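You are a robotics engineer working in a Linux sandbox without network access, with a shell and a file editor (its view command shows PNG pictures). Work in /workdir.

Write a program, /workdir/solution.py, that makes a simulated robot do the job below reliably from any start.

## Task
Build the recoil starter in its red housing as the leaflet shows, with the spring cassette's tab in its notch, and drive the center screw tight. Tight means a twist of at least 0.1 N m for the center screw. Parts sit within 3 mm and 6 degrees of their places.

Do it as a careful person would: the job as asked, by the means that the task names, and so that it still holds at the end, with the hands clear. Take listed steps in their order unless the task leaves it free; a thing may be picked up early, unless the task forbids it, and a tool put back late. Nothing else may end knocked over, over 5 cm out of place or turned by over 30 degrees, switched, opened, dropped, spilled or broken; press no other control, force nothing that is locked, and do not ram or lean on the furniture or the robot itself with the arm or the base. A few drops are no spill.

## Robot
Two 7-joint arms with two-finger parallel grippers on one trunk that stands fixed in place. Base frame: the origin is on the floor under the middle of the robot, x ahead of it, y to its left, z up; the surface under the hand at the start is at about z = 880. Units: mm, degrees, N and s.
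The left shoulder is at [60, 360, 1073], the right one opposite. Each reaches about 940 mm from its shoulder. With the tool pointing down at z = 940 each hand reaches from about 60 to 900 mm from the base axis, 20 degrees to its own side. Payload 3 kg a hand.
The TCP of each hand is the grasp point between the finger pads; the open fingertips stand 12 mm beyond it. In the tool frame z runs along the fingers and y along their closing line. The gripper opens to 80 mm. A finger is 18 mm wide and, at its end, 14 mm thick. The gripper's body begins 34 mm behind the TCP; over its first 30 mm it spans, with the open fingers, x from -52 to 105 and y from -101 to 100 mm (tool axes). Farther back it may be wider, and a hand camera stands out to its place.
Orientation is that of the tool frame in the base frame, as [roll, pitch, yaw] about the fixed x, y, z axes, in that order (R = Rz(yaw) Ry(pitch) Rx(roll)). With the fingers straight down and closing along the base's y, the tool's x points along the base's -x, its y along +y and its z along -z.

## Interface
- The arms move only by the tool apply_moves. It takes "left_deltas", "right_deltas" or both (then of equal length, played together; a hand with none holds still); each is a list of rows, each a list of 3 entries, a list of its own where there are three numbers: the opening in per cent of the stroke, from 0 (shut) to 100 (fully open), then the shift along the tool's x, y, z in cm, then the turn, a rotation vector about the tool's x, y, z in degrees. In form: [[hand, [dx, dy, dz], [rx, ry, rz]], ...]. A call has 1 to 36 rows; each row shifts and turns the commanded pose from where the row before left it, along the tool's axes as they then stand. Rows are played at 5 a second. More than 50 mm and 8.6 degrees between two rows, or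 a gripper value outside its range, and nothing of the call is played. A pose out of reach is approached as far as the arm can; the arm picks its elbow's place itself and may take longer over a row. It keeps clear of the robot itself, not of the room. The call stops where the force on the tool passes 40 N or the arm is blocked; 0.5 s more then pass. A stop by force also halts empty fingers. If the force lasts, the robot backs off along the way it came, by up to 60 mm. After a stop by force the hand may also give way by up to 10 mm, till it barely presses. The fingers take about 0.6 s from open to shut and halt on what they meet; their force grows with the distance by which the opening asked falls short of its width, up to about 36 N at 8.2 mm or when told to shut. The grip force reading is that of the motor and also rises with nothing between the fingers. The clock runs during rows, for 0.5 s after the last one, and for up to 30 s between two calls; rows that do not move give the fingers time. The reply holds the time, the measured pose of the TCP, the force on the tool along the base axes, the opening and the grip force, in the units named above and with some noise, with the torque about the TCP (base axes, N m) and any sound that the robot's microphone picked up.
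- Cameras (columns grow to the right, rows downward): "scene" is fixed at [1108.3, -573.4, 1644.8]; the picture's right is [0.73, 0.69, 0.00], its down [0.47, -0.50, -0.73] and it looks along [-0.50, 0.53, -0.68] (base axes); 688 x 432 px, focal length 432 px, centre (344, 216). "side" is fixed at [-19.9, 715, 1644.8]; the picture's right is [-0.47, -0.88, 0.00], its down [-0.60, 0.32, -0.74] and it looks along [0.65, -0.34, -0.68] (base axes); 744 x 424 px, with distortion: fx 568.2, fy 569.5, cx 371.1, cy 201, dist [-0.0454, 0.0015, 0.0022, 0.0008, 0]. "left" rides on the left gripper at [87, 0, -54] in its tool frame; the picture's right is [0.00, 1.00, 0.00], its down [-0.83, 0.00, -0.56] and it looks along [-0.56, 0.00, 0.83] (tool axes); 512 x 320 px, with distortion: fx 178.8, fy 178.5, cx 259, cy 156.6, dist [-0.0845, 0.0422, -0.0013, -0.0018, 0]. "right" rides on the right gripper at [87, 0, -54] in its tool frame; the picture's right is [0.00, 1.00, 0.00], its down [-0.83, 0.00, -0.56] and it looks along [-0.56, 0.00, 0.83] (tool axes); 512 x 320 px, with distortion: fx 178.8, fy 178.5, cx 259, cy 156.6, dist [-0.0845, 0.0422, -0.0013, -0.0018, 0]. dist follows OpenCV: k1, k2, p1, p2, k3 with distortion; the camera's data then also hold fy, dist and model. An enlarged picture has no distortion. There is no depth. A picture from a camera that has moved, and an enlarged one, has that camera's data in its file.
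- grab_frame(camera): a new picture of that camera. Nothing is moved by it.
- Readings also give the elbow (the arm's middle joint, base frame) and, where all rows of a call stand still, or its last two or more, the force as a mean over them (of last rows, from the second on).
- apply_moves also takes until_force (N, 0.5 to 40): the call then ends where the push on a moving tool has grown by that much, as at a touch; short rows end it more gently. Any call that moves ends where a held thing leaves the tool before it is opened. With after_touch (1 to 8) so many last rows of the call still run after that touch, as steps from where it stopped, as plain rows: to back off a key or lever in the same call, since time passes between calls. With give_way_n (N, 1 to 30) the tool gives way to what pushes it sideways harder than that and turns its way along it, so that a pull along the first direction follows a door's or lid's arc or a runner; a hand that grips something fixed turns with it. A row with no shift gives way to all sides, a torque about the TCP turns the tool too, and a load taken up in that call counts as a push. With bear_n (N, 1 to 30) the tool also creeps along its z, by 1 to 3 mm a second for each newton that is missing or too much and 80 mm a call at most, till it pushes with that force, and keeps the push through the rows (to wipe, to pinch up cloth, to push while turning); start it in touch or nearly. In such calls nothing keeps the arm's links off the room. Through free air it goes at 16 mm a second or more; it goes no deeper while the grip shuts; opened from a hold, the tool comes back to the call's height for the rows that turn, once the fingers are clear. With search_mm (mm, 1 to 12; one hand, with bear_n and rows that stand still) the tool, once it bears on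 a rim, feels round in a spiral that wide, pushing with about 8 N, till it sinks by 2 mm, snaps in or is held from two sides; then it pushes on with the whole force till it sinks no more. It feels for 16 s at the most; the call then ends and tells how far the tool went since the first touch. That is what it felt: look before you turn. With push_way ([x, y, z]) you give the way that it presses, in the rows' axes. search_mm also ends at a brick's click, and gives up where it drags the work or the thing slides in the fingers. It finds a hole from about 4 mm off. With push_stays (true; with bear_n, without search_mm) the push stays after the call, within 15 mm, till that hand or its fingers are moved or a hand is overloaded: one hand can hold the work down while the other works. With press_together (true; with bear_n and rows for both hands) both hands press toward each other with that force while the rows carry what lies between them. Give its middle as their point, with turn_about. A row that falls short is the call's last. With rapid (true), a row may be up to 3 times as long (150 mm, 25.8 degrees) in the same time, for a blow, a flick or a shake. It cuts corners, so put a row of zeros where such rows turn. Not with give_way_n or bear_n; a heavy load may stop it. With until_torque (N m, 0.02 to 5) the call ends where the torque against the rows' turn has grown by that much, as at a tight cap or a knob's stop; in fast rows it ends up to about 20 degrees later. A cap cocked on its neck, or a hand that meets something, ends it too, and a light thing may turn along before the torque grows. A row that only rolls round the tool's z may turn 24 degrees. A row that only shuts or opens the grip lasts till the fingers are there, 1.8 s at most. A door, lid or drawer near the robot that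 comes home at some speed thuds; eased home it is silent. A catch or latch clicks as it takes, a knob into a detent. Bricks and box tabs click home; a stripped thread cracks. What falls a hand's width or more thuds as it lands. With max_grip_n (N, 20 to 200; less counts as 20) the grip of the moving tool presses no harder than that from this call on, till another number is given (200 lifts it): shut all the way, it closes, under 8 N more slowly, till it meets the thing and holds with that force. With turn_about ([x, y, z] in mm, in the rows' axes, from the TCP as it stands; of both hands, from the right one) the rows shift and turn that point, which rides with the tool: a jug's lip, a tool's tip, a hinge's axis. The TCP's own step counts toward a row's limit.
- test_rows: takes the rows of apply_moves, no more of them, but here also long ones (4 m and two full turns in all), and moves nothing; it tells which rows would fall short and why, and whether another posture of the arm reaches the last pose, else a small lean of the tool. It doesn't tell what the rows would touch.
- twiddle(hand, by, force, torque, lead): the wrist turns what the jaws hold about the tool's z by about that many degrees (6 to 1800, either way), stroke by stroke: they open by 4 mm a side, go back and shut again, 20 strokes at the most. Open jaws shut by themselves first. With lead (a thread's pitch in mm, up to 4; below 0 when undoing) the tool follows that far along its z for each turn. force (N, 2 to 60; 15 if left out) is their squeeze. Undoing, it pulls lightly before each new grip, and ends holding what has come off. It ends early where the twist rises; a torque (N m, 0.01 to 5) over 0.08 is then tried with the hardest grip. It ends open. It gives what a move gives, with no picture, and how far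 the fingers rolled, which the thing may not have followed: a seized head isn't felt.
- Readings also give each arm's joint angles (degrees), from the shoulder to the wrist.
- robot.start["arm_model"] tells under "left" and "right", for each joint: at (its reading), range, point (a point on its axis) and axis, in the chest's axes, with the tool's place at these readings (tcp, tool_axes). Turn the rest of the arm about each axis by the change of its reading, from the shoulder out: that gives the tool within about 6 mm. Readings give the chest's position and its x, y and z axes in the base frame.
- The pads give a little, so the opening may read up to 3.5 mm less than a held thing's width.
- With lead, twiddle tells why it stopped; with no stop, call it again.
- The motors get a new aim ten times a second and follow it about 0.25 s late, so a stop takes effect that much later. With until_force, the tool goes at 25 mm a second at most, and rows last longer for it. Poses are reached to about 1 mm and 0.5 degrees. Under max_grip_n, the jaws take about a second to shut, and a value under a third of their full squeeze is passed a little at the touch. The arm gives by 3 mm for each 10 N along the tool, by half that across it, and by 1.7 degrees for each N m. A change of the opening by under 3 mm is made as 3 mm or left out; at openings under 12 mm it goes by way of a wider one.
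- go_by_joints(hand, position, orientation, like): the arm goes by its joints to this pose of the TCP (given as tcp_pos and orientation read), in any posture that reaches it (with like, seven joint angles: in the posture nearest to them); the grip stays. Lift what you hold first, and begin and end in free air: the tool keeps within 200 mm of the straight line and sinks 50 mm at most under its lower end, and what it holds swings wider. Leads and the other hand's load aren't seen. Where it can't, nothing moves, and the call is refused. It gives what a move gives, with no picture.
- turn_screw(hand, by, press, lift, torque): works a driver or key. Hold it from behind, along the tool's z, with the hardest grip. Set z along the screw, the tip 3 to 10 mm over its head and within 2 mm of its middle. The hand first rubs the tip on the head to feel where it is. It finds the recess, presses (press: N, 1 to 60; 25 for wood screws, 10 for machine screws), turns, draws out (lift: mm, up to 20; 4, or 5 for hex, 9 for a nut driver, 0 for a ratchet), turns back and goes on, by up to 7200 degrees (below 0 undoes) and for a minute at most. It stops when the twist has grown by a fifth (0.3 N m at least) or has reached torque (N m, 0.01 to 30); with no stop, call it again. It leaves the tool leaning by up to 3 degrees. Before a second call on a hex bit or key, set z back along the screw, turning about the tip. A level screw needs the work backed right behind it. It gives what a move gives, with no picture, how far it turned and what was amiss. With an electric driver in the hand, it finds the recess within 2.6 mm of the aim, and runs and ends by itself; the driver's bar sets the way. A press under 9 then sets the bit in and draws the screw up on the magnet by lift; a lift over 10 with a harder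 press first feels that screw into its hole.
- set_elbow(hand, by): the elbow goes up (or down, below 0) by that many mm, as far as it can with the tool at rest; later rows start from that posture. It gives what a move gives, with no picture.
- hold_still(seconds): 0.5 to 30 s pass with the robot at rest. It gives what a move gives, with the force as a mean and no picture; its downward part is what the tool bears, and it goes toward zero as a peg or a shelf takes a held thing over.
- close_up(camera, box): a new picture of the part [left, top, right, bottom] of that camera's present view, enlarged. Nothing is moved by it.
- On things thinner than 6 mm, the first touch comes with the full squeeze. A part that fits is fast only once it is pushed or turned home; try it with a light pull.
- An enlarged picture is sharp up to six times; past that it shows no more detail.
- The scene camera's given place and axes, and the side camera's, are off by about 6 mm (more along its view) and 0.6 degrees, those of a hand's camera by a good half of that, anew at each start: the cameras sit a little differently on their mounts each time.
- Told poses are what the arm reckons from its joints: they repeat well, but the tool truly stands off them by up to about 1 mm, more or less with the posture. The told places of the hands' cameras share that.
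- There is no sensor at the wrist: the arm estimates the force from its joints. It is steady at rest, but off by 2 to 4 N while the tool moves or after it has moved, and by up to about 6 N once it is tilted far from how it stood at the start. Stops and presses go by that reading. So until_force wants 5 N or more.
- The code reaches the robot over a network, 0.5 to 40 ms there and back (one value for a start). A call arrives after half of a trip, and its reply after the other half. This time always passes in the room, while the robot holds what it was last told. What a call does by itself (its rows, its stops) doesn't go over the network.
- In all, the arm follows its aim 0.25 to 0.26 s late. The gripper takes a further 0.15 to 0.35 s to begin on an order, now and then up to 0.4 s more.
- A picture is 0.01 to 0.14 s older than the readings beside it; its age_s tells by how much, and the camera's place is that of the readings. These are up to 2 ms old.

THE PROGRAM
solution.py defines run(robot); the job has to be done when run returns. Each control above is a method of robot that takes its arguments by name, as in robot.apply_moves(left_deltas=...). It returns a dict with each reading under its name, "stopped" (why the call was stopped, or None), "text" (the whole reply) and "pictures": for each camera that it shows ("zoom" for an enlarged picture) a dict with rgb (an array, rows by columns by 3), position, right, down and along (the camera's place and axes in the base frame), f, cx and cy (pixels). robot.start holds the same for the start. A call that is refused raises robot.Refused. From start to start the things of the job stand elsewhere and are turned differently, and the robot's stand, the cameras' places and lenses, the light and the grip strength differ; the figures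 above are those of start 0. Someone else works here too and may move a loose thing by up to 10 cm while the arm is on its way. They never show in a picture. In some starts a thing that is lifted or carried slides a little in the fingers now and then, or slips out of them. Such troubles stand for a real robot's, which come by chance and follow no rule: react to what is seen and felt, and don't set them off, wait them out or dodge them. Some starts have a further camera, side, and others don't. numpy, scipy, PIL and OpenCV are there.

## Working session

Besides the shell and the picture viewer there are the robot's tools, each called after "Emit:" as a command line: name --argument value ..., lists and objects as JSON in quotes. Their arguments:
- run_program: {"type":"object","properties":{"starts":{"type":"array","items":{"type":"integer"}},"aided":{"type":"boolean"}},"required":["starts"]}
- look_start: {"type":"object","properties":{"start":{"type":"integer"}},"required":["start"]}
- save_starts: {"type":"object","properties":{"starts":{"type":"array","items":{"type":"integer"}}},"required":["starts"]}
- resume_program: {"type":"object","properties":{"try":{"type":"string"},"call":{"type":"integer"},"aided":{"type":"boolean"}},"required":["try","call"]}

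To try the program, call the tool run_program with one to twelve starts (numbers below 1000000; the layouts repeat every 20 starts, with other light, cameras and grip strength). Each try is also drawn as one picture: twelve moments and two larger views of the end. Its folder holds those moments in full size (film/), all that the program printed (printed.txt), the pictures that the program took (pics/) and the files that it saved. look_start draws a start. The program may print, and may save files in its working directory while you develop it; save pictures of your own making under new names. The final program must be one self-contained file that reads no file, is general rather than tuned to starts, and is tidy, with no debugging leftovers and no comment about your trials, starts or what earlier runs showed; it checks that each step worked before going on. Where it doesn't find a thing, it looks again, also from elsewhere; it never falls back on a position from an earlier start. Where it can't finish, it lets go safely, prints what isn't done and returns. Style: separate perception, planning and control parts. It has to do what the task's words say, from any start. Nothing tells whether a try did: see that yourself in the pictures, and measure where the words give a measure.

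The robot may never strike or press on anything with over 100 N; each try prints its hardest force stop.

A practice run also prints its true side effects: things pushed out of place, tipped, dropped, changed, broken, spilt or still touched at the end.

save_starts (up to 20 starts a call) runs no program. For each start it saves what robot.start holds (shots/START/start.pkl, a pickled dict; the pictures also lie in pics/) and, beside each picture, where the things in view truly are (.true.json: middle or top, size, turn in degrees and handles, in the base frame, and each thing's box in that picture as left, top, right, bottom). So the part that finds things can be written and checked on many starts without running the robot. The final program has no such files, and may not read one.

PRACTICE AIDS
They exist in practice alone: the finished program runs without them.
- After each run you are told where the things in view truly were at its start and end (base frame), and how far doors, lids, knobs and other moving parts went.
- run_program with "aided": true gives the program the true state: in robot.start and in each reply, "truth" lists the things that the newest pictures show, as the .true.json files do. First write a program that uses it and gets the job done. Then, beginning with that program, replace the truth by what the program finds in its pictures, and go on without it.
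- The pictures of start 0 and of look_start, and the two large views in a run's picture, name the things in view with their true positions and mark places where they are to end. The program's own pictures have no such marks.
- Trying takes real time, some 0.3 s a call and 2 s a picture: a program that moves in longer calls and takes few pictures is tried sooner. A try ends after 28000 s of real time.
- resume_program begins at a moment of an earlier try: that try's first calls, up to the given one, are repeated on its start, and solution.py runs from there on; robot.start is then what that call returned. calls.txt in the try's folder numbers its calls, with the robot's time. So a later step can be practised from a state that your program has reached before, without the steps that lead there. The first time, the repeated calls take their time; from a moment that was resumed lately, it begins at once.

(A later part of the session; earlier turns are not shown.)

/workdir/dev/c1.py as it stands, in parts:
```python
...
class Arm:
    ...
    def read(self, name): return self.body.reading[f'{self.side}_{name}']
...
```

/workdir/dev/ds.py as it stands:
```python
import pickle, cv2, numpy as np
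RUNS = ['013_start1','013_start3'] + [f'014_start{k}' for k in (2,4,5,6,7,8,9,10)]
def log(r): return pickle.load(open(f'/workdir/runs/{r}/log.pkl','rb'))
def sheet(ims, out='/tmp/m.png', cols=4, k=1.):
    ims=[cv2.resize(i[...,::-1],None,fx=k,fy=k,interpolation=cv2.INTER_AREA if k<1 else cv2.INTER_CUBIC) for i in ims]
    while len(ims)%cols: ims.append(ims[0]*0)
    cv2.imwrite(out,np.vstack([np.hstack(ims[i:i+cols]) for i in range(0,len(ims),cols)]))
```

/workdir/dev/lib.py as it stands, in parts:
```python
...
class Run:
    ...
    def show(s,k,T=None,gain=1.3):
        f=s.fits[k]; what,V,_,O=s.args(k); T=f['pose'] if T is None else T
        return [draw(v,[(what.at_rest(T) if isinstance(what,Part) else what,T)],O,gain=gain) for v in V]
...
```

Emit:
run_program --starts '[13,14,15,16,17,18]'

```text
start 13: the program ran to its end; ended at 744 s after 437 calls; force stops 0; side effects: none; picture: runs/018_start13/film.png
truly, at the start (base frame, mm): spring cassette middle [785.0, 268.0, 894.0], turned -35.0 degrees; rope reel middle [768.0, 162.0, 902.0], turned -70.0 degrees; starter pawl middle [772.0, -172.0, 902.0], turned -90.0 degrees; starter pawl middle [772.0, -220.0, 902.0], turned -90.0 degrees; friction collar middle [838.0, -210.0, 894.0], turned -90.0 degrees; friction plate middle [840.0, -300.0, 894.0], turned -90.0 degrees; center screw middle [768.0, -270.0, 902.0], turned -90.0 degrees; cross screwdriver middle [694.0, -248.0, 904.0], turned -90.0 degrees; starter housing middle [777.0, -1.0, 915.0], turned -90.0 degrees; starter job board middle [768.0, -20.0, 903.0], turned -90.0 degrees; tire inflator pressure dial middle [922.0, 5.0, 940.0], turned to 0.0 degrees (shut 0.0, open 120.0)
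truly, at the end (base frame, mm): spring cassette middle [764.0, -20.0, 899.0], turned -91.0 degrees; rope reel middle [768.0, -20.0, 917.0], turned -92.0 degrees; starter pawl middle [766.0, -1.0, 927.0], turned 88.0 degrees; starter pawl middle [769.0, -39.0, 927.0], turned -93.0 degrees; friction collar middle [768.0, -20.0, 932.0], turned -92.0 degrees; friction plate middle [768.0, -20.0, 943.0], turned -93.0 degrees; center screw middle [768.0, -20.0, 943.0], turned -166.0 degrees; cross screwdriver middle [697.0, -248.0, 904.0], turned -89.0 degrees; starter leaflet middle [688.0, 592.0, 1013.0], turned -67.0 degrees; maple block middle [770.0, -590.0, 915.0], turned 100.0 degrees; starter job board middle [768.0, -20.0, 903.0], turned -90.0 degrees; starter housing middle [777.0, -1.0, 915.0], turned -90.0 degrees
truly, parts that move: tire inflator pressure dial turns from 0 (shut) to 120 (open) degrees: 0 at the start, 0 to 0 on the way, 0 at the end; measuring drawer slides from 0 (shut) to 352 (open) mm: 0 at the start, 0 to 0 on the way, 0 at the end; tire inflator start button slides from 0 (shut) to 4 (open) mm: -0 at the start, -0 to -0 on the way, -0 at the end; locks drawer slides from 0 (shut) to 352 (open) mm: 0 at the start, 0 to 0 on the way, 0 at the end
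[436 742s] The starter is built and its screw is tight.

start 14: the program ran to its end; ended at 879 s after 544 calls; force stops 0; side effects: none; picture: runs/018_start14/film.png
truly, at the start (base frame, mm): spring cassette middle [785.0, 268.0, 894.0], turned -35.0 degrees; rope reel middle [768.0, 162.0, 902.0], turned -70.0 degrees; starter pawl middle [772.0, -172.0, 902.0], turned -90.0 degrees; starter pawl middle [772.0, -220.0, 902.0], turned -90.0 degrees; friction collar middle [838.0, -210.0, 894.0], turned -90.0 degrees; friction plate middle [840.0, -300.0, 894.0], turned -90.0 degrees; cross screwdriver middle [694.0, -248.0, 904.0], turned -90.0 degrees; starter leaflet middle [680.0, 594.0, 1013.0], turned -77.0 degrees; starter housing middle [777.0, -1.0, 915.0], turned -90.0 degrees; starter job board middle [768.0, -20.0, 903.0], turned -90.0 degrees
truly, at the end (base frame, mm): spring cassette middle [764.0, -20.0, 899.0], turned -91.0 degrees; rope reel middle [768.0, -20.0, 917.0], turned -91.0 degrees; starter pawl middle [769.0, -39.0, 927.0], turned -92.0 degrees; starter pawl middle [766.0, -1.0, 927.0], turned 89.0 degrees; friction collar middle [768.0, -20.0, 932.0], turned -128.0 degrees; friction plate middle [768.0, -20.0, 943.0], turned -84.0 degrees; cross screwdriver middle [694.0, -247.0, 904.0], turned -90.0 degrees; starter leaflet middle [680.0, 594.0, 1013.0], turned -77.0 degrees; maple block middle [770.0, -590.0, 915.0], turned 100.0 degrees; starter job board middle [768.0, -20.0, 903.0], turned -90.0 degrees; starter housing middle [777.0, -1.0, 915.0], turned -90.0 degrees
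truly, parts that move: measuring drawer slides from 0 (shut) to 352 (open) mm: 0 at the start, 0 to 0 on the way, 0 at the end; spanners drawer slides from 0 (shut) to 352 (open) mm: 0 at the start, 0 to 0 on the way, 0 at the end; tire inflator pressure dial turns from 0 (shut) to 120 (open) degrees: 0 at the start, 0 to 0 on the way, 0 at the end; tire inflator start button slides from 0 (shut) to 4 (open) mm: -0 at the start, -0 to -0 on the way, -0 at the end; locks drawer slides from 0 (shut) to 352 (open) mm: 0 at the start, 0 to 0 on the way, 0 at the end; bronze bushing slides from 0 (shut) to 17 (open) mm: 0 at the start, 0 to 0 on the way, 0 at the end
[209 292s] Trying again: the friction collar does not go in.
[473 769s] Trying again: the fingers did not shut on the screwdriver.
[543 876s] The starter is built and its screw is tight.

start 15: the program ran to its end; ended at 1012 s after 623 calls; force stops 0; side effects: none; picture: runs/018_start15/film.png
truly, at the start (base frame, mm): spring cassette middle [785.0, 268.0, 894.0], turned -35.0 degrees; rope reel middle [768.0, 162.0, 902.0], turned -70.0 degrees; starter pawl middle [772.0, -172.0, 902.0], turned -90.0 degrees; starter pawl middle [772.0, -220.0, 902.0], turned -90.0 degrees; friction collar middle [838.0, -210.0, 894.0], turned -90.0 degrees; friction plate middle [840.0, -300.0, 894.0], turned -90.0 degrees; center screw middle [768.0, -270.0, 902.0], turned -90.0 degrees; starter housing middle [777.0, -1.0, 915.0], turned -90.0 degrees; starter job board middle [768.0, -20.0, 903.0], turned -90.0 degrees; tire inflator pressure dial middle [922.0, 5.0, 940.0], turned to 0.0 degrees (shut 0.0, open 120.0); cross screwdriver middle [694.0, -248.0, 904.0], turned -90.0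 degrees; tire inflator start button middle [929.0, -50.0, 928.0], slid to -0.0 (shut 0.0, open 4.0); tire inflator middle [988.0, -50.0, 961.0], turned -90.0 degrees; ball pressurizer cap middle [1100.0, 220.0, 1107.0], turned 90.0 degrees
truly, at the end (base frame, mm): spring cassette middle [762.0, -20.0, 899.0], turned -90.0 degrees; rope reel middle [768.0, -19.0, 917.0], turned -92.0 degrees; starter pawl middle [769.0, -38.0, 927.0], turned -92.0 degrees; starter pawl middle [766.0, -1.0, 927.0], turned 88.0 degrees; friction collar middle [768.0, -19.0, 932.0], turned -90.0 degrees; friction plate middle [768.0, -20.0, 943.0], turned -87.0 degrees; center screw middle [768.0, -20.0, 943.0], turned -154.0 degrees; cross screwdriver middle [693.0, -246.0, 904.0], turned -91.0 degrees; starter leaflet middle [697.0, 600.0, 1013.0], turned -67.0 degrees; maple block middle [770.0, -590.0, 915.0], turned 100.0 degrees; starter job board middle [768.0, -20.0, 903.0], turned -90.0 degrees; starter housing middle [777.0, -1.0, 915.0], turned -90.0 degrees
truly, parts that move: tire inflator pressure dial turns from 0 (shut) to 120 (open) degrees: 0 at the start, 0 to 0 on the way, 0 at the end; tire inflator start button slides from 0 (shut) to 4 (open) mm: -0 at the start, -0 to -0 on the way, -0 at the end; measuring drawer slides from 0 (shut) to 352 (open) mm: 0 at the start, 0 to 0 on the way, 0 at the end; spanners drawer slides from 0 (shut) to 352 (open) mm: 0 at the start, 0 to 0 on the way, 0 at the end; locks drawer slides from 0 (shut) to 352 (open) mm: 0 at the start, 0 to 0 on the way, 0 at the end
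[75 108s] Trying again: the spring cassette is no longer where it was.
[622 1010s] The starter is built and its screw is tight.

start 16: the program ran to its end; ended at 754 s after 443 calls; force stops 0; side effects: none; picture: runs/018_start16/film.png
truly, at the start (base frame, mm): spring cassette middle [785.0, 268.0, 894.0], turned -35.0 degrees; rope reel middle [768.0, 162.0, 902.0], turned -70.0 degrees; starter pawl middle [772.0, -172.0, 902.0], turned -90.0 degrees; starter pawl middle [772.0, -220.0, 902.0], turned -90.0 degrees; friction collar middle [838.0, -210.0, 894.0], turned -90.0 degrees; friction plate middle [840.0, -300.0, 894.0], turned -90.0 degrees; cross screwdriver middle [694.0, -248.0, 904.0], turned -90.0 degrees; starter housing middle [777.0, -1.0, 915.0], turned -90.0 degrees; starter job board middle [768.0, -20.0, 903.0], turned -90.0 degrees; tire inflator air chuck middle [990.0, -130.0, 1022.0], turned -90.0 degrees; tire inflator pressure dial middle [922.0, 5.0, 940.0], turned to 0.0 degrees (shut 0.0, open 120.0)
truly, at the end (base frame, mm): spring cassette middle [763.0, -19.0, 899.0], turned -91.0 degrees; rope reel middle [768.0, -20.0, 917.0], turned -93.0 degrees; starter pawl middle [767.0, -1.0, 927.0], turned 90.0 degrees; starter pawl middle [769.0, -39.0, 927.0], turned -94.0 degrees; friction collar middle [768.0, -19.0, 932.0], turned -92.0 degrees; friction plate middle [768.0, -19.0, 943.0], turned -53.0 degrees; cross screwdriver middle [693.0, -247.0, 904.0], turned -91.0 degrees; starter leaflet middle [662.0, 635.0, 1013.0], turned -70.0 degrees; maple block middle [770.0, -590.0, 915.0], turned 100.0 degrees; starter job board middle [768.0, -20.0, 903.0], turned -90.0 degrees; starter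 housing middle [777.0, -1.0, 915.0], turned -90.0 degrees
truly, parts that move: tire inflator pressure dial turns from 0 (shut) to 120 (open) degrees: 0 at the start, 0 to 0 on the way, 0 at the end; measuring drawer slides from 0 (shut) to 352 (open) mm: 0 at the start, 0 to 0 on the way, 0 at the end; spanners drawer slides from 0 (shut) to 352 (open) mm: 0 at the start, 0 to 0 on the way, 0 at the end; tire inflator start button slides from 0 (shut) to 4 (open) mm: -0 at the start, -0 to -0 on the way, -0 at the end; locks drawer slides from 0 (shut) to 352 (open) mm: 0 at the start, 0 to 0 on the way, 0 at the end
[442 751s] The starter is built and its screw is tight.

start 17: the program ran to its end; ended at 812 s after 476 calls; force stops 0; side effects: none; picture: runs/018_start17/film.png
truly, at the start (base frame, mm): spring cassette middle [785.0, 268.0, 894.0], turned -35.0 degrees; rope reel middle [768.0, 162.0, 902.0], turned -70.0 degrees; starter pawl middle [772.0, -172.0, 902.0], turned -90.0 degrees; starter pawl middle [772.0, -220.0, 902.0], turned -90.0 degrees; friction collar middle [838.0, -210.0, 894.0], turned -90.0 degrees; friction plate middle [840.0, -300.0, 894.0], turned -90.0 degrees; center screw middle [768.0, -270.0, 902.0], turned -90.0 degrees; cross screwdriver middle [694.0, -248.0, 904.0], turned -90.0 degrees; maple block middle [770.0, -590.0, 915.0], turned 100.0 degrees; starter housing middle [777.0, -1.0, 915.0], turned -90.0 degrees; starter job board middle [768.0, -20.0, 903.0], turned -90.0 degrees
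truly, at the end (base frame, mm): spring cassette middle [764.0, -20.0, 899.0], turned -91.0 degrees; rope reel middle [769.0, -21.0, 917.0], turned -91.0 degrees; starter pawl middle [771.0, -39.0, 927.0], turned -91.0 degrees; starter pawl middle [767.0, -2.0, 927.0], turned 90.0 degrees; friction collar middle [769.0, -20.0, 932.0], turned -91.0 degrees; friction plate middle [768.0, -20.0, 943.0], turned -92.0 degrees; cross screwdriver middle [691.0, -248.0, 904.0], turned -94.0 degrees; starter leaflet middle [662.0, 607.0, 1013.0], turned -55.0 degrees; maple block middle [770.0, -590.0, 915.0], turned 100.0 degrees; starter job board middle [768.0, -20.0, 903.0], turned -90.0 degrees; starter housing middle [777.0, -1.0, 915.0], turned -90.0 degrees
truly, parts that move: tire inflator pressure dial turns from 0 (shut) to 120 (open) degrees: 0 at the start, 0 to 0 on the way, 0 at the end; tire inflator start button slides from 0 (shut) to 4 (open) mm: -0 at the start, -0 to -0 on the way, -0 at the end
[386 686s] Trying again: the fingers did not shut on the screwdriver.
[475 809s] The starter is built and its screw is tight.

start 18: the program ran to its end; ended at 911 s after 537 calls; force stops 0; side effects: none; picture: runs/018_start18/film.png
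truly, at the start (base frame, mm): spring cassette middle [785.0, 268.0, 894.0], turned -35.0 degrees; rope reel middle [768.0, 162.0, 902.0], turned -70.0 degrees; starter pawl middle [772.0, -172.0, 902.0], turned -90.0 degrees; starter pawl middle [772.0, -220.0, 902.0], turned -90.0 degrees; friction collar middle [838.0, -210.0, 894.0], turned -90.0 degrees; friction plate middle [840.0, -300.0, 894.0], turned -90.0 degrees; center screw middle [768.0, -270.0, 902.0], turned -90.0 degrees; cross screwdriver middle [694.0, -248.0, 904.0], turned -90.0 degrees; maple block middle [770.0, -590.0, 915.0], turned 100.0 degrees
truly, at the end (base frame, mm): spring cassette middle [764.0, -20.0, 899.0], turned -90.0 degrees; rope reel middle [769.0, -20.0, 917.0], turned -91.0 degrees; starter pawl middle [767.0, 0.0, 927.0], turned 86.0 degrees; starter pawl middle [771.0, -39.0, 927.0], turned -92.0 degrees; friction collar middle [768.0, -20.0, 932.0], turned -90.0 degrees; friction plate middle [768.0, -20.0, 943.0], turned -92.0 degrees; center screw middle [768.0, -19.0, 943.0], turned -168.0 degrees; cross screwdriver middle [695.0, -251.0, 904.0], turned -90.0 degrees; starter leaflet middle [672.0, 592.0, 1013.0], turned -56.0 degrees; maple block middle [770.0, -590.0, 915.0], turned 100.0 degrees; starter job board middle [768.0, -19.0, 903.0], turned -90.0 degrees; starter housing middle [777.0, 0.0, 915.0], turned -91.0 degrees
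truly, parts that move: measuring drawer slides from 0 (shut) to 352 (open) mm: 0 at the start, 0 to 0 on the way, 0 at the end; spanners drawer slides from 0 (shut) to 352 (open) mm: 0 at the start, 0 to 0 on the way, 0 at the end; tire inflator pressure dial turns from 0 (shut) to 120 (open) degrees: 0 at the start, 0 to 0 on the way, 0 at the end; tire inflator start button slides from 0 (shut) to 4 (open) mm: -0 at the start, -0 to -0 on the way, -0 at the end; locks drawer slides from 0 (shut) to 352 (open) mm: 0 at the start, 0 to 0 on the way, 0 at the end
[143 222s] Trying again: the spring cassette does not go in.
[168 259s] Trying again: the spring cassette slipped out of the fingers.
[536 908s] The starter is built and its screw is tight.
```

```bash
cd /workdir; cat > /tmp/t.py <<'EOF'
exec(open('/workdir/dev/lib.py').read())
ims=[]
for s in range(13,19):
    F=sorted(glob.glob(f'runs/018_start{s}/film/*.png')); a,b=(cv2.imread(F[k])[...,::-1] for k in (0,-1))
    ims.append(cv2.resize(np.dstack([a[...,1],b[...,1],b[...,1]]),(520,325)))
sheet(ims,cols=3)
EOF
OMP_NUM_THREADS=1 python /tmp/t.py; for s in 13 14 15 16 17 18; do echo == $s; grep -E "SITS|STROKE|leant|rope reel refit" runs/018_start$s/events.txt | sed -E 's/track rope reel refit_base//; s/ d \[.*//' | cut -c1-110; done
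```

```text
== 13
[102 150s] SITS spring cassette True [0.6, 0.2, 0.3, 0.7, -1.2, 0.6]
[140 206s] SITS rope reel True [-0.4, -0.4, 0.2, -0.3, 0.2, 0.1]
[174 247s] SITS friction collar True [-0.1, -0.2, -0.7, 0.4, -0.1, 0.0]
[197 283s]   #62  sup 0.85 [770.2, -20.2, 904.2, 0.2, 1.1, -179.8]
[209 295s]   #65  sup 0.82 [770.4, -20.4, 904.2, -0.1, -0.0, 179.1]
[209 295s] SITS pawl True [-0.2, -0.4, -0.1, -0.4, 0.1, 0.3]
[231 323s]   #72  sup 0.89 [770.4, -20.8, 904.4, -0.0, -0.2, 178.9]
[245 338s]   #75  sup 0.86 [770.5, -21.0, 904.5, -0.1, -0.3, 178.9]
[245 338s] SITS pawl True [0.2, 0.1, -0.1, 0.0, -0.0, -0.9]
[281 382s] SITS friction plate True [-0.4, 0.1, 0.2, 0.4, -1.3, 0.0]
[314 422s] SITS center screw True [0.5, -0.0, 0.1, 0.4, 1.2, -0.0]
[419 714s] STROKE True -0.12 [768.4 -21.  962.2]
== 14
[99 150s] SITS spring cassette True [0.5, 0.1, 0.2, 0.3, -0.6, -0.2]
[138 208s] SITS rope reel True [0.4, 0.4, 0.4, 0.1, -0.2, 0.3]
[254 346s] SITS friction collar True [0.2, -0.1, -0.1, 0.1, -0.1, -0.0]
[276 374s]   #78  sup 0.87 [768.3, -20.5, 905.6, 0.4, -0.3, -0.4]
[292 390s]   #81  sup 0.78 [768.0, -20.5, 905.5, 0.3, -0.6, 0.6]
[292 390s] SITS pawl True [-0.3, -0.1, -0.1, 0.2, -0.1, -2.1]
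[315 428s]   #88  sup 0.81 [768.5, -20.3, 905.3, 0.2, -0.3, -0.2]
[331 444s]   #91  sup 0.79 [768.3, -20.5, 905.3, 0.2, -0.5, -0.2]
[331 444s] SITS pawl True [0.1, -0.0, -0.3, -0.8, 0.1, -1.0]
[368 488s] SITS friction plate True [-0.6, -0.1, 0.4, 0.4, -0.9, -0.0]
[404 533s] SITS center screw True [0.7, 0.2, 0.1, 0.4, 0.1, -0.0]
[528 850s] STROKE True -0.43 [769.1 -21.2 963.3]
== 15
[116 165s] SITS spring cassette True [-0.7, 0.2, 0.0, 0.1, -0.5, 1.4]
[153 222s] SITS rope reel True [0.4, -0.3, 0.1, 0.1, -0.2, -0.3]
[236 317s] SITS friction collar True [0.1, 0.0, -0.6, -0.2, -0.4, 0.0]
[258 344s]   #81  sup 0.89 [767.8, -16.4, 904.1, 0.4, 0.0, -0.8]
[272 358s]   #84  sup 0.82 [767.6, -15.7, 904.1, 0.1, -0.1, -0.6]
[272 358s] SITS pawl True [-0.0, 0.6, -0.1, -0.0, 0.1, -1.2]
[291 390s]   #91  sup 0.82 [767.5, -16.9, 903.8, 0.2, -0.1, -1.3]
[304 408s]   #94  sup 0.74 [767.2, -16.4, 904.0, -0.1, -0.3, -1.3]
[304 408s] SITS pawl True [0.2, 0.0, -0.1, 0.2, -0.2, 0.1]
[336 450s] SITS friction plate True [-0.7, 0.3, 0.4, 0.0, -0.4, -0.0]
[369 491s] SITS center screw True [0.8, -0.1, 0.2, -0.4, 0.2, 0.0]
[478 784s] STROKE False -0.19 [768.8 -20.  964.8]
[509 834s] STROKE False -0.21 [768.6 -19.3 963.8]
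[550 892s] STROKE False -0.16 [769.1 -19.2 964.2]
[581 942s] STROKE False 0.05 [769.2 -19.6 965.6]
[607 985s] STROKE True -0.11 [768.9 -19.3 962.7]
== 16
[118 174s] SITS spring cassette True [0.5, 0.2, 0.4, 0.5, -1.0, -0.0]
[162 239s] SITS rope reel True [-0.4, 0.3, 0.4, -0.7, 0.5, 0.2]
[195 280s] SITS friction collar True [0.1, -0.3, 0.0, -0.0, -0.0, 0.0]
[214 312s]   #73  sup 0.70 [766.9, -19.2, 904.1, -0.5, 0.6, 179.8]
[230 328s]   #76  sup 0.75 [766.3, -19.3, 903.9, -0.5, -0.2, 177.6]
[230 328s] SITS pawl True [-0.2, 0.0, -0.3, -0.6, 0.0, 2.5]
[252 357s]   #83  sup 0.87 [766.6, -19.4, 904.3, -0.1, -0.5, 176.9]
[268 372s]   #86  sup 0.76 [766.6, -19.4, 904.4, -0.4, -0.4, 176.9]
[268 372s] SITS pawl True [0.6, -0.2, -0.3, 0.9, -0.3, -1.1]
[300 412s] SITS friction plate True [-0.0, 0.7, 0.3, -0.0, -0.9, -0.0]
[332 453s] SITS center screw True [0.2, -0.1, 0.2, 0.8, 0.4, -0.0]
[425 724s] STROKE True -0.19 [767.3 -19.  959.6]
== 17
[99 159s] SITS spring cassette True [0.7, 0.1, -0.1, -0.1, -0.9, 0.1]
[156 243s] SITS rope reel True [0.3, -0.3, 0.1, 0.0, -0.1, 0.2]
[187 284s] SITS friction collar True [-0.2, 0.1, -0.2, -0.1, -0.0, -0.0]
[207 311s]   #68  sup 0.93 [769.3, -21.0, 904.5, 0.3, -0.2, 0.1]
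[220 325s]   #71  sup 0.81 [769.5, -21.0, 904.5, 0.0, -0.1, 1.1]
[220 325s] SITS pawl True [-0.4, 0.4, -0.0, -0.1, 0.0, -1.6]
[242 360s]   #78  sup 0.85 [769.4, -20.8, 904.4, 0.2, -0.2, 0.4]
[258 376s]   #81  sup 0.85 [769.7, -20.7, 904.3, 0.0, -0.1, 0.4]
[258 376s] SITS pawl True [-0.6, 0.3, -0.2, -0.0, -0.1, -0.3]
[294 421s] SITS friction plate True [-0.5, -0.0, 0.2, 0.2, -0.4, -0.0]
[330 465s] SITS center screw True [0.5, 0.0, 0.1, -0.0, 0.3, 0.0]
[458 782s] STROKE True -0.31 [768.7 -20.8 962.2]
== 18
[217 331s] SITS spring cassette True [0.6, 0.2, 0.3, 0.6, -1.0, 1.4]
[253 386s] SITS rope reel True [-0.3, -0.2, 0.2, -0.2, 0.2, -0.7]
[290 430s] SITS friction collar True [0.1, -0.0, -0.0, -0.1, 0.2, 0.0]
[311 465s]   #87  sup 0.83 [767.9, -18.0, 905.2, -0.3, -0.4, 179.2]
[328 487s]   #90  sup 0.68 [767.7, -18.3, 905.3, -0.7, 0.0, 178.9]
[328 487s] SITS pawl True [0.1, 0.3, -0.1, 1.2, -0.1, -3.3]
[347 515s]   #97  sup 0.90 [767.9, -18.1, 905.4, -0.2, -0.6, 179.1]
[359 527s]   #100  sup 0.78 [767.9, -18.2, 905.5, -0.4, -0.3, 179.1]
[359 527s] SITS pawl True [0.5, -0.4, -0.3, -0.7, -0.2, -1.2]
[390 566s] SITS friction plate True [-0.5, -0.6, 0.6, 0.2, -0.4, 0.0]
[425 610s] SITS center screw True [-0.1, 0.4, 0.2, -0.3, 0.6, 0.0]
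[519 882s] STROKE True -0.34 [768.  -19.5 965.3]
```

View /tmp/m.png

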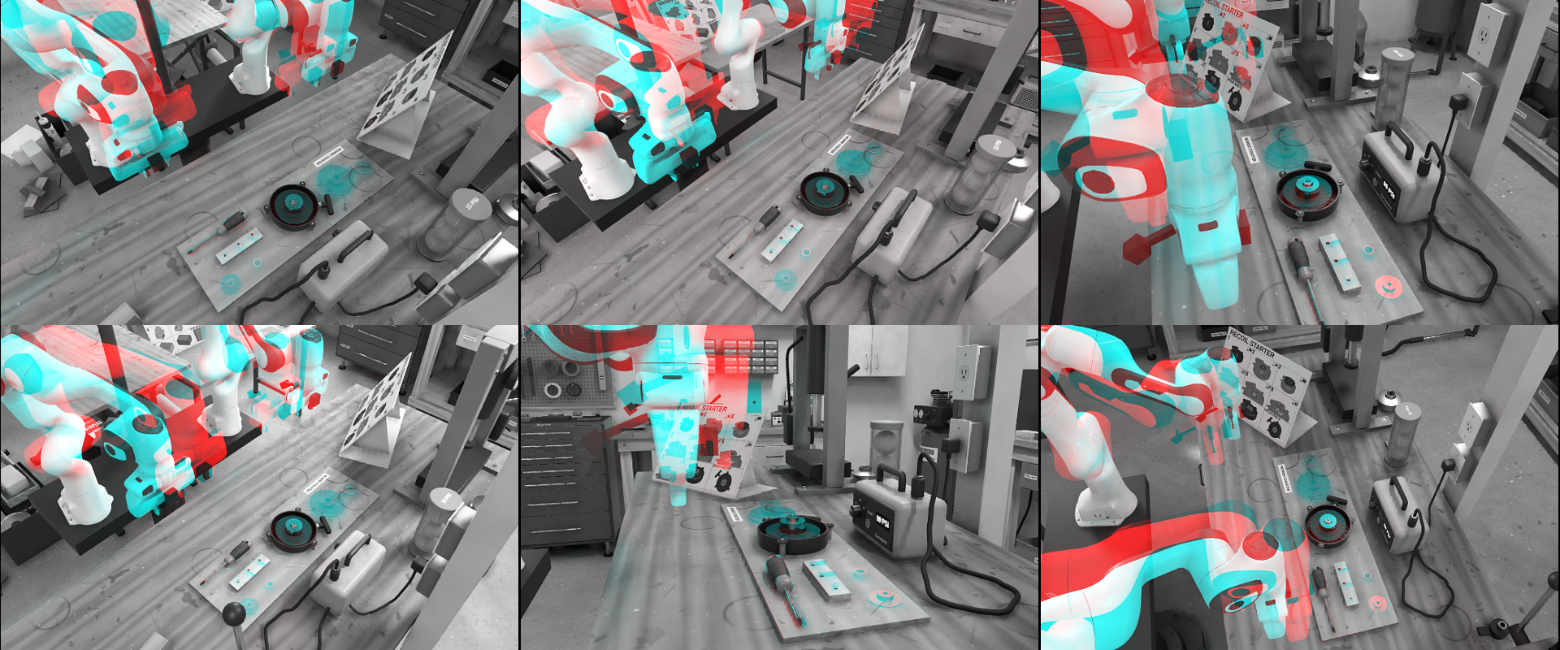

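```bash
cd /workdir; ev(){ awk -F'[[ ]' -v a=$2 -v b=$3 '$2>=a && $2<=b' runs/$1/events.txt | sed -E 's/stopped in row ([0-9]+) \((left|right) hand\): the force on the tool changed.*/touch row \1/; s/ +/ /g' | cut -c1-170; }; declare -f ev > dev/ev.sh; ev 018_start14 140 254; echo; ev 018_start14 462 492
```

```text
[142 214s] #46 track friction collar identify sup 0.88 [839.1, -209.6, 889.9, -0.1, -0.0, -24.3] d [ 0.2 0.3 -0.4 -0.1 -0. -0. ] 0.1s
[142 214s] #47 track friction collar identify sup 0.75 [839.3, -210.0, 889.9, -0.1, 0.1, -24.3] d [ 0.3 -0.2 -0.3 0. 0.1 -0. ] 0.1s
[142 214s] #48 identify friction collar examine sup 0.82 [839.0, -209.9, 890.3, -0.1, -0.0, 0.0] d [-0.4 0.2 0.4 -0. 0. -0. ] 0.7s
[142 214s] plan friction collar ('right', [0.0, 0.0, 14.5, 0.0, 180.0, 0.0], 1.8, 'twist', np.float64(11.0), np.float64(26.0)) 2.0s
[145 219s] #49 track friction collar take sup 0.84 [839.2, -209.8, 889.9, -0.1, -0.1, 0.0] d [ 0.3 0. -0.4 0. -0.1 0. ] 0.1s
[147 221s] settled [0.2 0. 0.2] [ 0.1 0.1 -0. ]
[150 226s] grip 22.2
[155 231s] #50 track friction collar measure_held sup 0.69 [770.9, -20.9, 947.2, -0.9, 1.2, 0.0] d [ 2.3 -0.7 -0.6 -0.9 1.2 0. ] 0.2s
[155 231s] #51 track housing refit_base sup 0.89 [769.8, -19.6, 890.1, 0.0, -0.4, 0.1] d [ 1. -0. 1.4 0. -0.4 -0. ] 0.3s
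[161 237s] settled [-0.2 0.4 -0.1] [-0.1 -0.5 0. ]
[162 240s] ! apply_moves ["touch row 10
[165 241s] #52 track friction collar measure_held sup 0.90 [767.9, -19.4, 950.4, 3.1, -1.5, 0.0] d [-1.9 0.5 1.1 3. -1.4 0. ] 0.2s
[165 241s] #53 track housing refit_base sup 0.92 [769.8, -19.8, 889.6, 0.0, -0.2, 0.1] d [ 0. -0.3 -0.4 0. -0.2 0. ] 0.3s
[169 245s] settled [-0.1 0.1 -0.3] [0.2 0.1 0.1]
[170 249s] ! apply_moves ["touch row 14
[173 250s] #54 track friction collar measure_held sup 0.88 [769.8, -19.5, 948.6, -0.2, 0.3, -0.4] d [-0.5 -0. 0.3 -0.3 0.3 0. ] 0.2s
[173 250s] #55 track housing refit_base sup 0.93 [769.6, -19.9, 889.6, -0.0, -0.3, 0.1] d [-0.2 -0. -0. -0. -0.3 -0.1] 0.3s
[179 256s] settled [0.2 0.3 0. ] [-0.3 -0.1 -0. ]
[180 259s] ! apply_moves ["touch row 12
[183 261s] #56 track friction collar measure_held sup 0.87 [769.6, -18.9, 949.3, 0.1, -0.1, -0.9] d [ 0.4 0.3 0.4 -0. 0. 0. ] 0.2s
[183 261s] #57 track housing refit_base sup 0.94 [769.9, -19.6, 890.0, -0.0, -0.3, 0.1] d [ 0.2 0.2 0.4 -0. -0.3 0. ] 0.3s
[184 262s] settled [-0.1 -0. -0. ] [0.1 0.3 0. ]
[188 267s] #58 track friction collar measure_held sup 0.89 [769.1, -21.3, 949.4, 0.0, -0.0, -0.9] d [-0.3 -0.2 -0.1 -0.1 0. -0. ] 0.2s
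[188 267s] #59 track housing refit_base sup 0.92 [769.2, -20.2, 889.7, -0.0, -0.2, -0.0] d [-0.7 -0.6 -0.3 -0. -0.2 -0.1] 0.3s
[192 271s] settled [ 0.2 -0.1 0.2] [0. 0.2 0. ]
[193 274s] ! apply_moves ["touch row 11
[196 276s] #60 track friction collar measure_held sup 0.88 [769.8, -19.2, 949.0, -0.5, 1.1, -0.9] d [-0.1 -0.2 0.1 -0.5 1.1 0. ] 0.2s
[196 276s] #61 track housing refit_base sup 0.93 [769.4, -20.2, 889.7, -0.0, -0.3, -0.1] d [ 0.3 -0.1 0. -0. -0.3 -0. ] 0.3s
[199 279s] settled [0.1 0.2 0.1] [0. 0.1 0.1]
[200 282s] ! apply_moves ["touch row 14
[203 284s] #62 track friction collar measure_held sup 0.86 [767.5, -20.1, 947.9, -0.5, -0.3, -1.2] d [-0.2 0.4 -0.1 -0.1 -0.1 0. ] 0.2s
[203 284s] #63 track housing refit_base sup 0.92 [768.9, -20.1, 889.9, -0.0, -0.3, -0.1] d [-0.5 0.2 0.1 -0. -0.3 0. ] 0.3s
[207 288s] settled [-0.1 0.1 -0.5] [ 0.2 -0.1 0. ]
[208 291s] ! apply_moves ["touch row 12
[209 292s] PRINT Trying again: the friction collar does not go in.
[217 302s] settled [ 0.3 -0. -0.2] [-0. 0. -0.2]
[218 305s] ! apply_moves ["touch row 10
[225 312s] #64 track friction collar identify sup 0.87 [839.4, -210.3, 890.1, -0.0, -0.2, -35.8] d [ 0. 0.1 -0.2 -0. -0.1 0. ] 0.1s
[225 312s] #65 track friction collar identify sup 0.83 [839.7, -210.5, 890.1, -0.1, -0.0, -35.8] d [ 0.3 -0.1 -0.2 -0.1 0.1 -0. ] 0.1s
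[225 312s] #66 identify friction collar examine sup 0.85 [839.4, -210.4, 890.3, -0.0, -0.0, 0.0] d [-0.3 -0.6 0.3 0. -0.1 0.2] 0.7s
[225 312s] plan friction collar ('right', [0.0, 0.0, 14.5, 0.0, 180.0, 0.0], 1.8, 'twist', np.float64(11.0), np.float64(26.0)) 2.0s
[228 317s] #67 track friction collar take sup 0.86 [839.6, -210.2, 890.0, -0.0, -0.1, 0.0] d [ 0.1 0.2 -0.3 0. -0.1 0. ] 0.1s
[231 320s] settled [ 0.1 0.2 -0.3] [ 0.2 -0. -0.1]
[234 325s] grip 21.8
[239 330s] #68 track friction collar measure_held sup 0.86 [769.6, -20.5, 950.0, 0.2, -0.6, 0.0] d [ 0. 0.1 0.2 0.3 -0.4 0. ] 0.2s
[239 330s] #69 track housing refit_base sup 0.87 [768.9, -20.1, 889.8, 0.0, -0.3, -0.1] d [-0.1 -0.1 -0. 0. -0.3 -0.1] 0.3s
[244 335s] settled [-0. -0.2 -0.5] [-0.1 0.1 0. ]
[245 339s] ! apply_moves ["touch row 14
[245 339s] INSERTED friction collar [ 0.4 -0.1 0.1] [-1.9, 1.9, 3.9]
[251 344s] #70 track housing align sup 0.85 [768.9, -20.3, 889.7, 0.1, -0.2, 0.0] d [ 0. -0.2 -0.1 0. 0. 0.2] 0.4s
[254 346s] #71 track housing align sup 0.85 [768.9, -19.9, 889.9, 0.1, -0.2, -0.0] d [0.1 0.2 0.1 0.1 0. 0.1] 0.4s
[254 346s] #72 track friction collar inspect sup 0.79 [768.8, -20.2, 927.7, 0.2, -0.4, 0.0] d [-0.2 0. -0.2 0.2 -0.2 0. ] 0.3s
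[254 346s] SITS friction collar True [0.2, -0.1, -0.1, 0.1, -0.1, -0.0]

[463 757s] #130 track screwdriver take sup 0.89 [694.3, -348.4, 896.0, -67.1, -67.0, -70.8] d [ 0.4 -0.1 -0.4 0. -0. 0.3] 0.1s
[469 762s] settled [-0. 0.5 0.9] [-0.1 0.1 -0.1]
[472 767s] grip 39.6
[473 769s] PRINT Trying again: the fingers did not shut on the screwdriver.
[478 775s] #131 track screwdriver identify sup 0.78 [692.8, -349.6, 897.7, -67.3, -66.9, -71.0] d [ 0.3 0. -0.3 0.1 -0. 0.1] 0.1s
[478 775s] #132 track screwdriver identify sup 0.73 [694.2, -347.1, 897.7, -66.3, -66.7, -70.4] d [ 1.6 2.5 -0.3 0.7 0.3 0.9] 0.1s
[478 775s] #133 identify screwdriver examine sup 0.75 [692.6, -349.6, 898.0, -67.4, -66.9, -71.0] d [-1.7 -1.2 2. -0.1 0. -0.3] 0.5s
[481 781s] #134 track screwdriver take sup 0.84 [693.5, -348.6, 895.7, -67.4, -67.2, -70.7] d [ 1. 1. -2.3 -0.2 -0. 0.3] 0.1s
[483 783s] settled [-0.1 0. -0.1] [-0. 0. 0.2]
[486 788s] grip 32.9
```

```bash
cd /workdir; . dev/ev.sh; ev 018_start18 74 217 | grep -v settled
```

```text
[75 112s] #33 track spring cassette take sup 0.77 [787.6, 271.3, 888.9, -0.2, 0.1, 53.9] d [-0.1 -0.2 0.3 -0.2 0. -0.9] 0.1s
[84 122s] grip 55.2
[89 129s] #34 track spring cassette measure_held sup 0.78 [765.7, -19.3, 949.1, -0.0, -0.1, -2.8] d [-0.3 -0.2 0.3 0. -0.4 -2.8] 0.2s
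[89 129s] #35 track housing refit_base sup 0.78 [767.2, -21.3, 888.7, 0.0, 0.2, -0.3] d [-0.4 -1.6 -1.4 0. 0.2 -0.2] 0.3s
[93 140s] ! apply_moves ["touch row 35
[96 143s] #36 track spring cassette measure_held sup 0.76 [767.5, -21.3, 947.3, 0.8, 0.9, -0.6] d [ 0. 0.3 -0.2 0.9 0.6 -0.2] 0.3s
[96 143s] #37 track housing refit_base sup 0.93 [768.1, -21.8, 888.2, -0.0, 0.0, -0.0] d [ 0.9 -0.6 -0.5 -0. 0. 0.2] 0.4s
[99 148s] ! apply_moves ["touch row 10
[102 149s] #38 track spring cassette measure_held sup 0.78 [768.7, -22.0, 948.5, 5.0, 2.1, -1.8] d [-0.5 0.7 0.4 4.9 2.5 -1.8] 0.2s
[102 149s] #39 track housing refit_base sup 0.93 [768.2, -21.6, 888.4, -0.0, 0.1, -0.1] d [ 0.1 0.2 0.3 -0. 0.1 -0.1] 0.3s
[108 162s] ! apply_moves ["touch row 34
[111 165s] #40 track spring cassette measure_held sup 0.71 [767.8, -20.0, 948.4, 1.0, 2.1, 0.2] d [-0.2 0.5 0.1 1.2 1.8 0.3] 0.2s
[111 165s] #41 track housing refit_base sup 0.92 [768.3, -21.7, 888.5, -0.0, -0.0, -0.2] d [ 0.1 -0.1 0.1 -0. -0. -0.1] 0.4s
[117 174s] ! apply_moves ["touch row 15
[120 176s] #42 track spring cassette measure_held sup 0.77 [769.1, -23.2, 948.8, 3.4, 3.1, -1.5] d [-0.2 -0.2 -0.8 3.4 3.1 -1.2] 0.2s
[120 176s] #43 track housing refit_base sup 0.93 [768.2, -21.7, 888.5, -0.0, 0.0, -0.1] d [-0.1 -0. -0.1 -0. 0. 0.1] 0.3s
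[124 187s] ! apply_moves ["touch row 35
[127 190s] #44 track spring cassette measure_held sup 0.79 [770.2, -19.0, 947.2, 0.6, -0.0, -1.5] d [ 0.3 -0.3 0.4 0.1 0.1 -1.4] 0.2s
[127 190s] #45 track housing refit_base sup 0.92 [768.6, -20.8, 888.7, -0.1, -0.0, -0.2] d [ 0.5 0.9 0.2 -0.1 -0. -0. ] 0.3s
[134 204s] ! apply_moves ["touch row 36
[137 207s] #46 track spring cassette measure_held sup 0.78 [766.4, -19.6, 947.4, 1.8, 0.6, -0.3] d [-0.2 0.6 -0.1 1.4 0.9 -0.3] 0.2s
[137 207s] #47 track housing refit_base sup 0.92 [767.7, -20.0, 888.4, -0.0, 0.0, -0.1] d [-1. 0.8 -0.3 -0. 0. 0. ] 0.3s
[142 219s] ! apply_moves ["touch row 36
[143 222s] PRINT Trying again: the spring cassette does not go in.
[151 234s] ! apply_moves ["touch row 10
[158 242s] #48 track spring cassette identify sup 0.66 [787.3, 269.9, 890.0, -1.2, -0.8, 61.3] d [-0.2 -1.2 2.1 -0.6 -1.2 0.5] 0.1s
[158 242s] #49 track spring cassette identify sup 0.76 [787.2, 271.1, 888.2, -0.2, 0.0, 61.0] d [-0.3 0.1 0.3 -0.2 -0.1 0.2] 0.1s
[158 242s] #50 identify spring cassette examine sup 0.71 [787.5, 271.1, 887.9, -0.0, -0.0, 60.7] d [-0.3 -0. -0.8 0.4 -0.1 7. ] 0.7s
[158 242s] plan spring cassette ('left', [-0.8, 0.2, 17.5, 22.8, 173.5, -1.0], 10.2, 'twist', np.float64(54.0), np.float64(13.0)) 1.9s
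[161 248s] #51 track spring cassette take sup 0.60 [787.7, 271.3, 887.4, -0.1, 0.3, 60.4] d [ 0.2 0.2 -0.5 -0.2 0.2 -0.3] 0.1s
[165 254s] grip 53.5
[168 259s] ! apply_moves ['stopped in row 6 (left hand): the held thing left the tool; the commanded pose is now the measured one']
[168 259s] PRINT Trying again: the spring cassette slipped out of the fingers.
[170 261s] guess spring cassette 43 [([808.0, 226.0, 873.0], 0, 0.38)] 0.1s
[174 264s] #52 track spring cassette identify sup 0.48 [799.3, 218.4, 898.3, -9.7, 19.7, 45.0] d [ 1.5 0.7 1.7 -3.7 -2.2 0.2] 0.1s
[174 264s] #53 track spring cassette identify sup 0.63 [797.8, 217.4, 896.2, -7.4, 19.6, 47.1] d [-0. -0.3 -0.5 -1.3 -1.2 1.8] 0.1s
[174 264s] #54 identify spring cassette examine sup 0.42 [797.8, 217.7, 896.7, -5.4, 20.3, 45.7] d [-10.1 -8. 23.6 -8.3 18.9 28. ] 0.7s
[176 267s] guess spring cassette 46 [([797.0, 217.0, 891.0], 0, 0.26)] 0.1s
[179 272s] guess spring cassette 47 [] 0.0s
[182 278s] guess spring cassette 48 [([801.0, 225.0, 890.0], 0, 0.44)] 0.1s
[186 282s] #55 track spring cassette identify sup 0.77 [794.4, 219.5, 898.9, -15.8, 18.7, 52.7] d [ 0.2 0.2 -0.3 0.2 -0. -0.1] 0.1s
[186 282s] #56 track spring cassette identify sup 0.83 [794.1, 219.4, 899.4, -16.0, 18.9, 52.8] d [-0.1 0.1 0.2 -0.1 0. 0.1] 0.1s
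[186 282s] #57 identify spring cassette examine sup 0.64 [794.2, 219.3, 899.2, -15.9, 18.8, 52.7] d [ -7.2 -5.7 9.2 -22.4 8. -6.4] 0.7s
[186 282s] plan spring cassette ('left', [-0.8, 0.2, 17.5, 22.8, 173.5, -1.0], 12.8, 'twist', np.float64(46.0), np.float64(13.0)) 1.8s
[189 288s] #58 track spring cassette take sup 0.79 [794.0, 219.9, 899.6, -15.8, 19.1, 53.6] d [-0.3 0.6 0.4 0.1 0.4 0.8] 0.1s
[198 299s] grip 53.5
[203 305s] #59 track spring cassette measure_held sup 0.79 [768.9, -20.7, 945.3, -0.9, -1.5, -0.2] d [-0.1 -0.9 -3. -1. -1.3 -0.4] 0.2s
[203 305s] #60 track housing refit_base sup 0.92 [768.7, -20.6, 888.5, -0.0, 0.1, 0.2] d [ 1. -0.6 0. -0. 0.1 0.3] 0.3s
[207 317s] ! apply_moves ["touch row 36
[207 317s] INSERTED spring cassette [0.1 0.4 0.5] [0.1, -0.5, 1.4]
[214 328s] #61 track housing align sup 0.95 [767.9, -18.8, 889.4, 0.1, -0.0, 0.1] d [-0.8 1.8 0.9 0.1 -0.1 -0.1] 0.4s
[217 331s] #62 track housing align sup 0.90 [767.9, -18.7, 889.7, 0.1, 0.0, 0.2] d [-0.7 1.9 1.2 0.1 -0.1 0. ] 0.4s
[217 331s] #63 track spring cassette inspect sup 0.84 [769.2, -20.3, 893.8, 0.5, -0.9, 1.5] d [ 0.5 -0.1 -0.2 0.8 -1.1 1.2] 0.3s
[217 331s] SITS spring cassette True [0.6, 0.2, 0.3, 0.6, -1.0, 1.4]
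```

```bash
cd /workdir; sed -n '90,96p' runs/018_start18/calls.txt | cut -c1-260; cat > /tmp/t.py <<'EOF'
exec(open('/workdir/dev/lib.py').read())
R=Run('018_start18')
ims=R.show(35)[1:]+R.show(34)[:1]+R.show(36)[:1]+R.show(46)[:1]
R=Run('018_start14')
ims+=R.show(50)[:1]+R.show(56)[:1]+R.show(57)[1:]+R.show(68)[:1]
sheet(ims,cols=3,k=1.1)
EOF
OMP_NUM_THREADS=1 python /tmp/t.py
```

```text
90 130.2 s apply_moves
91 131.1 s apply_moves
92 132.0 s apply_moves
93 139.6 s apply_moves
94 142.8 s apply_moves
95 142.8 s close_up
96 142.8 s close_up
```

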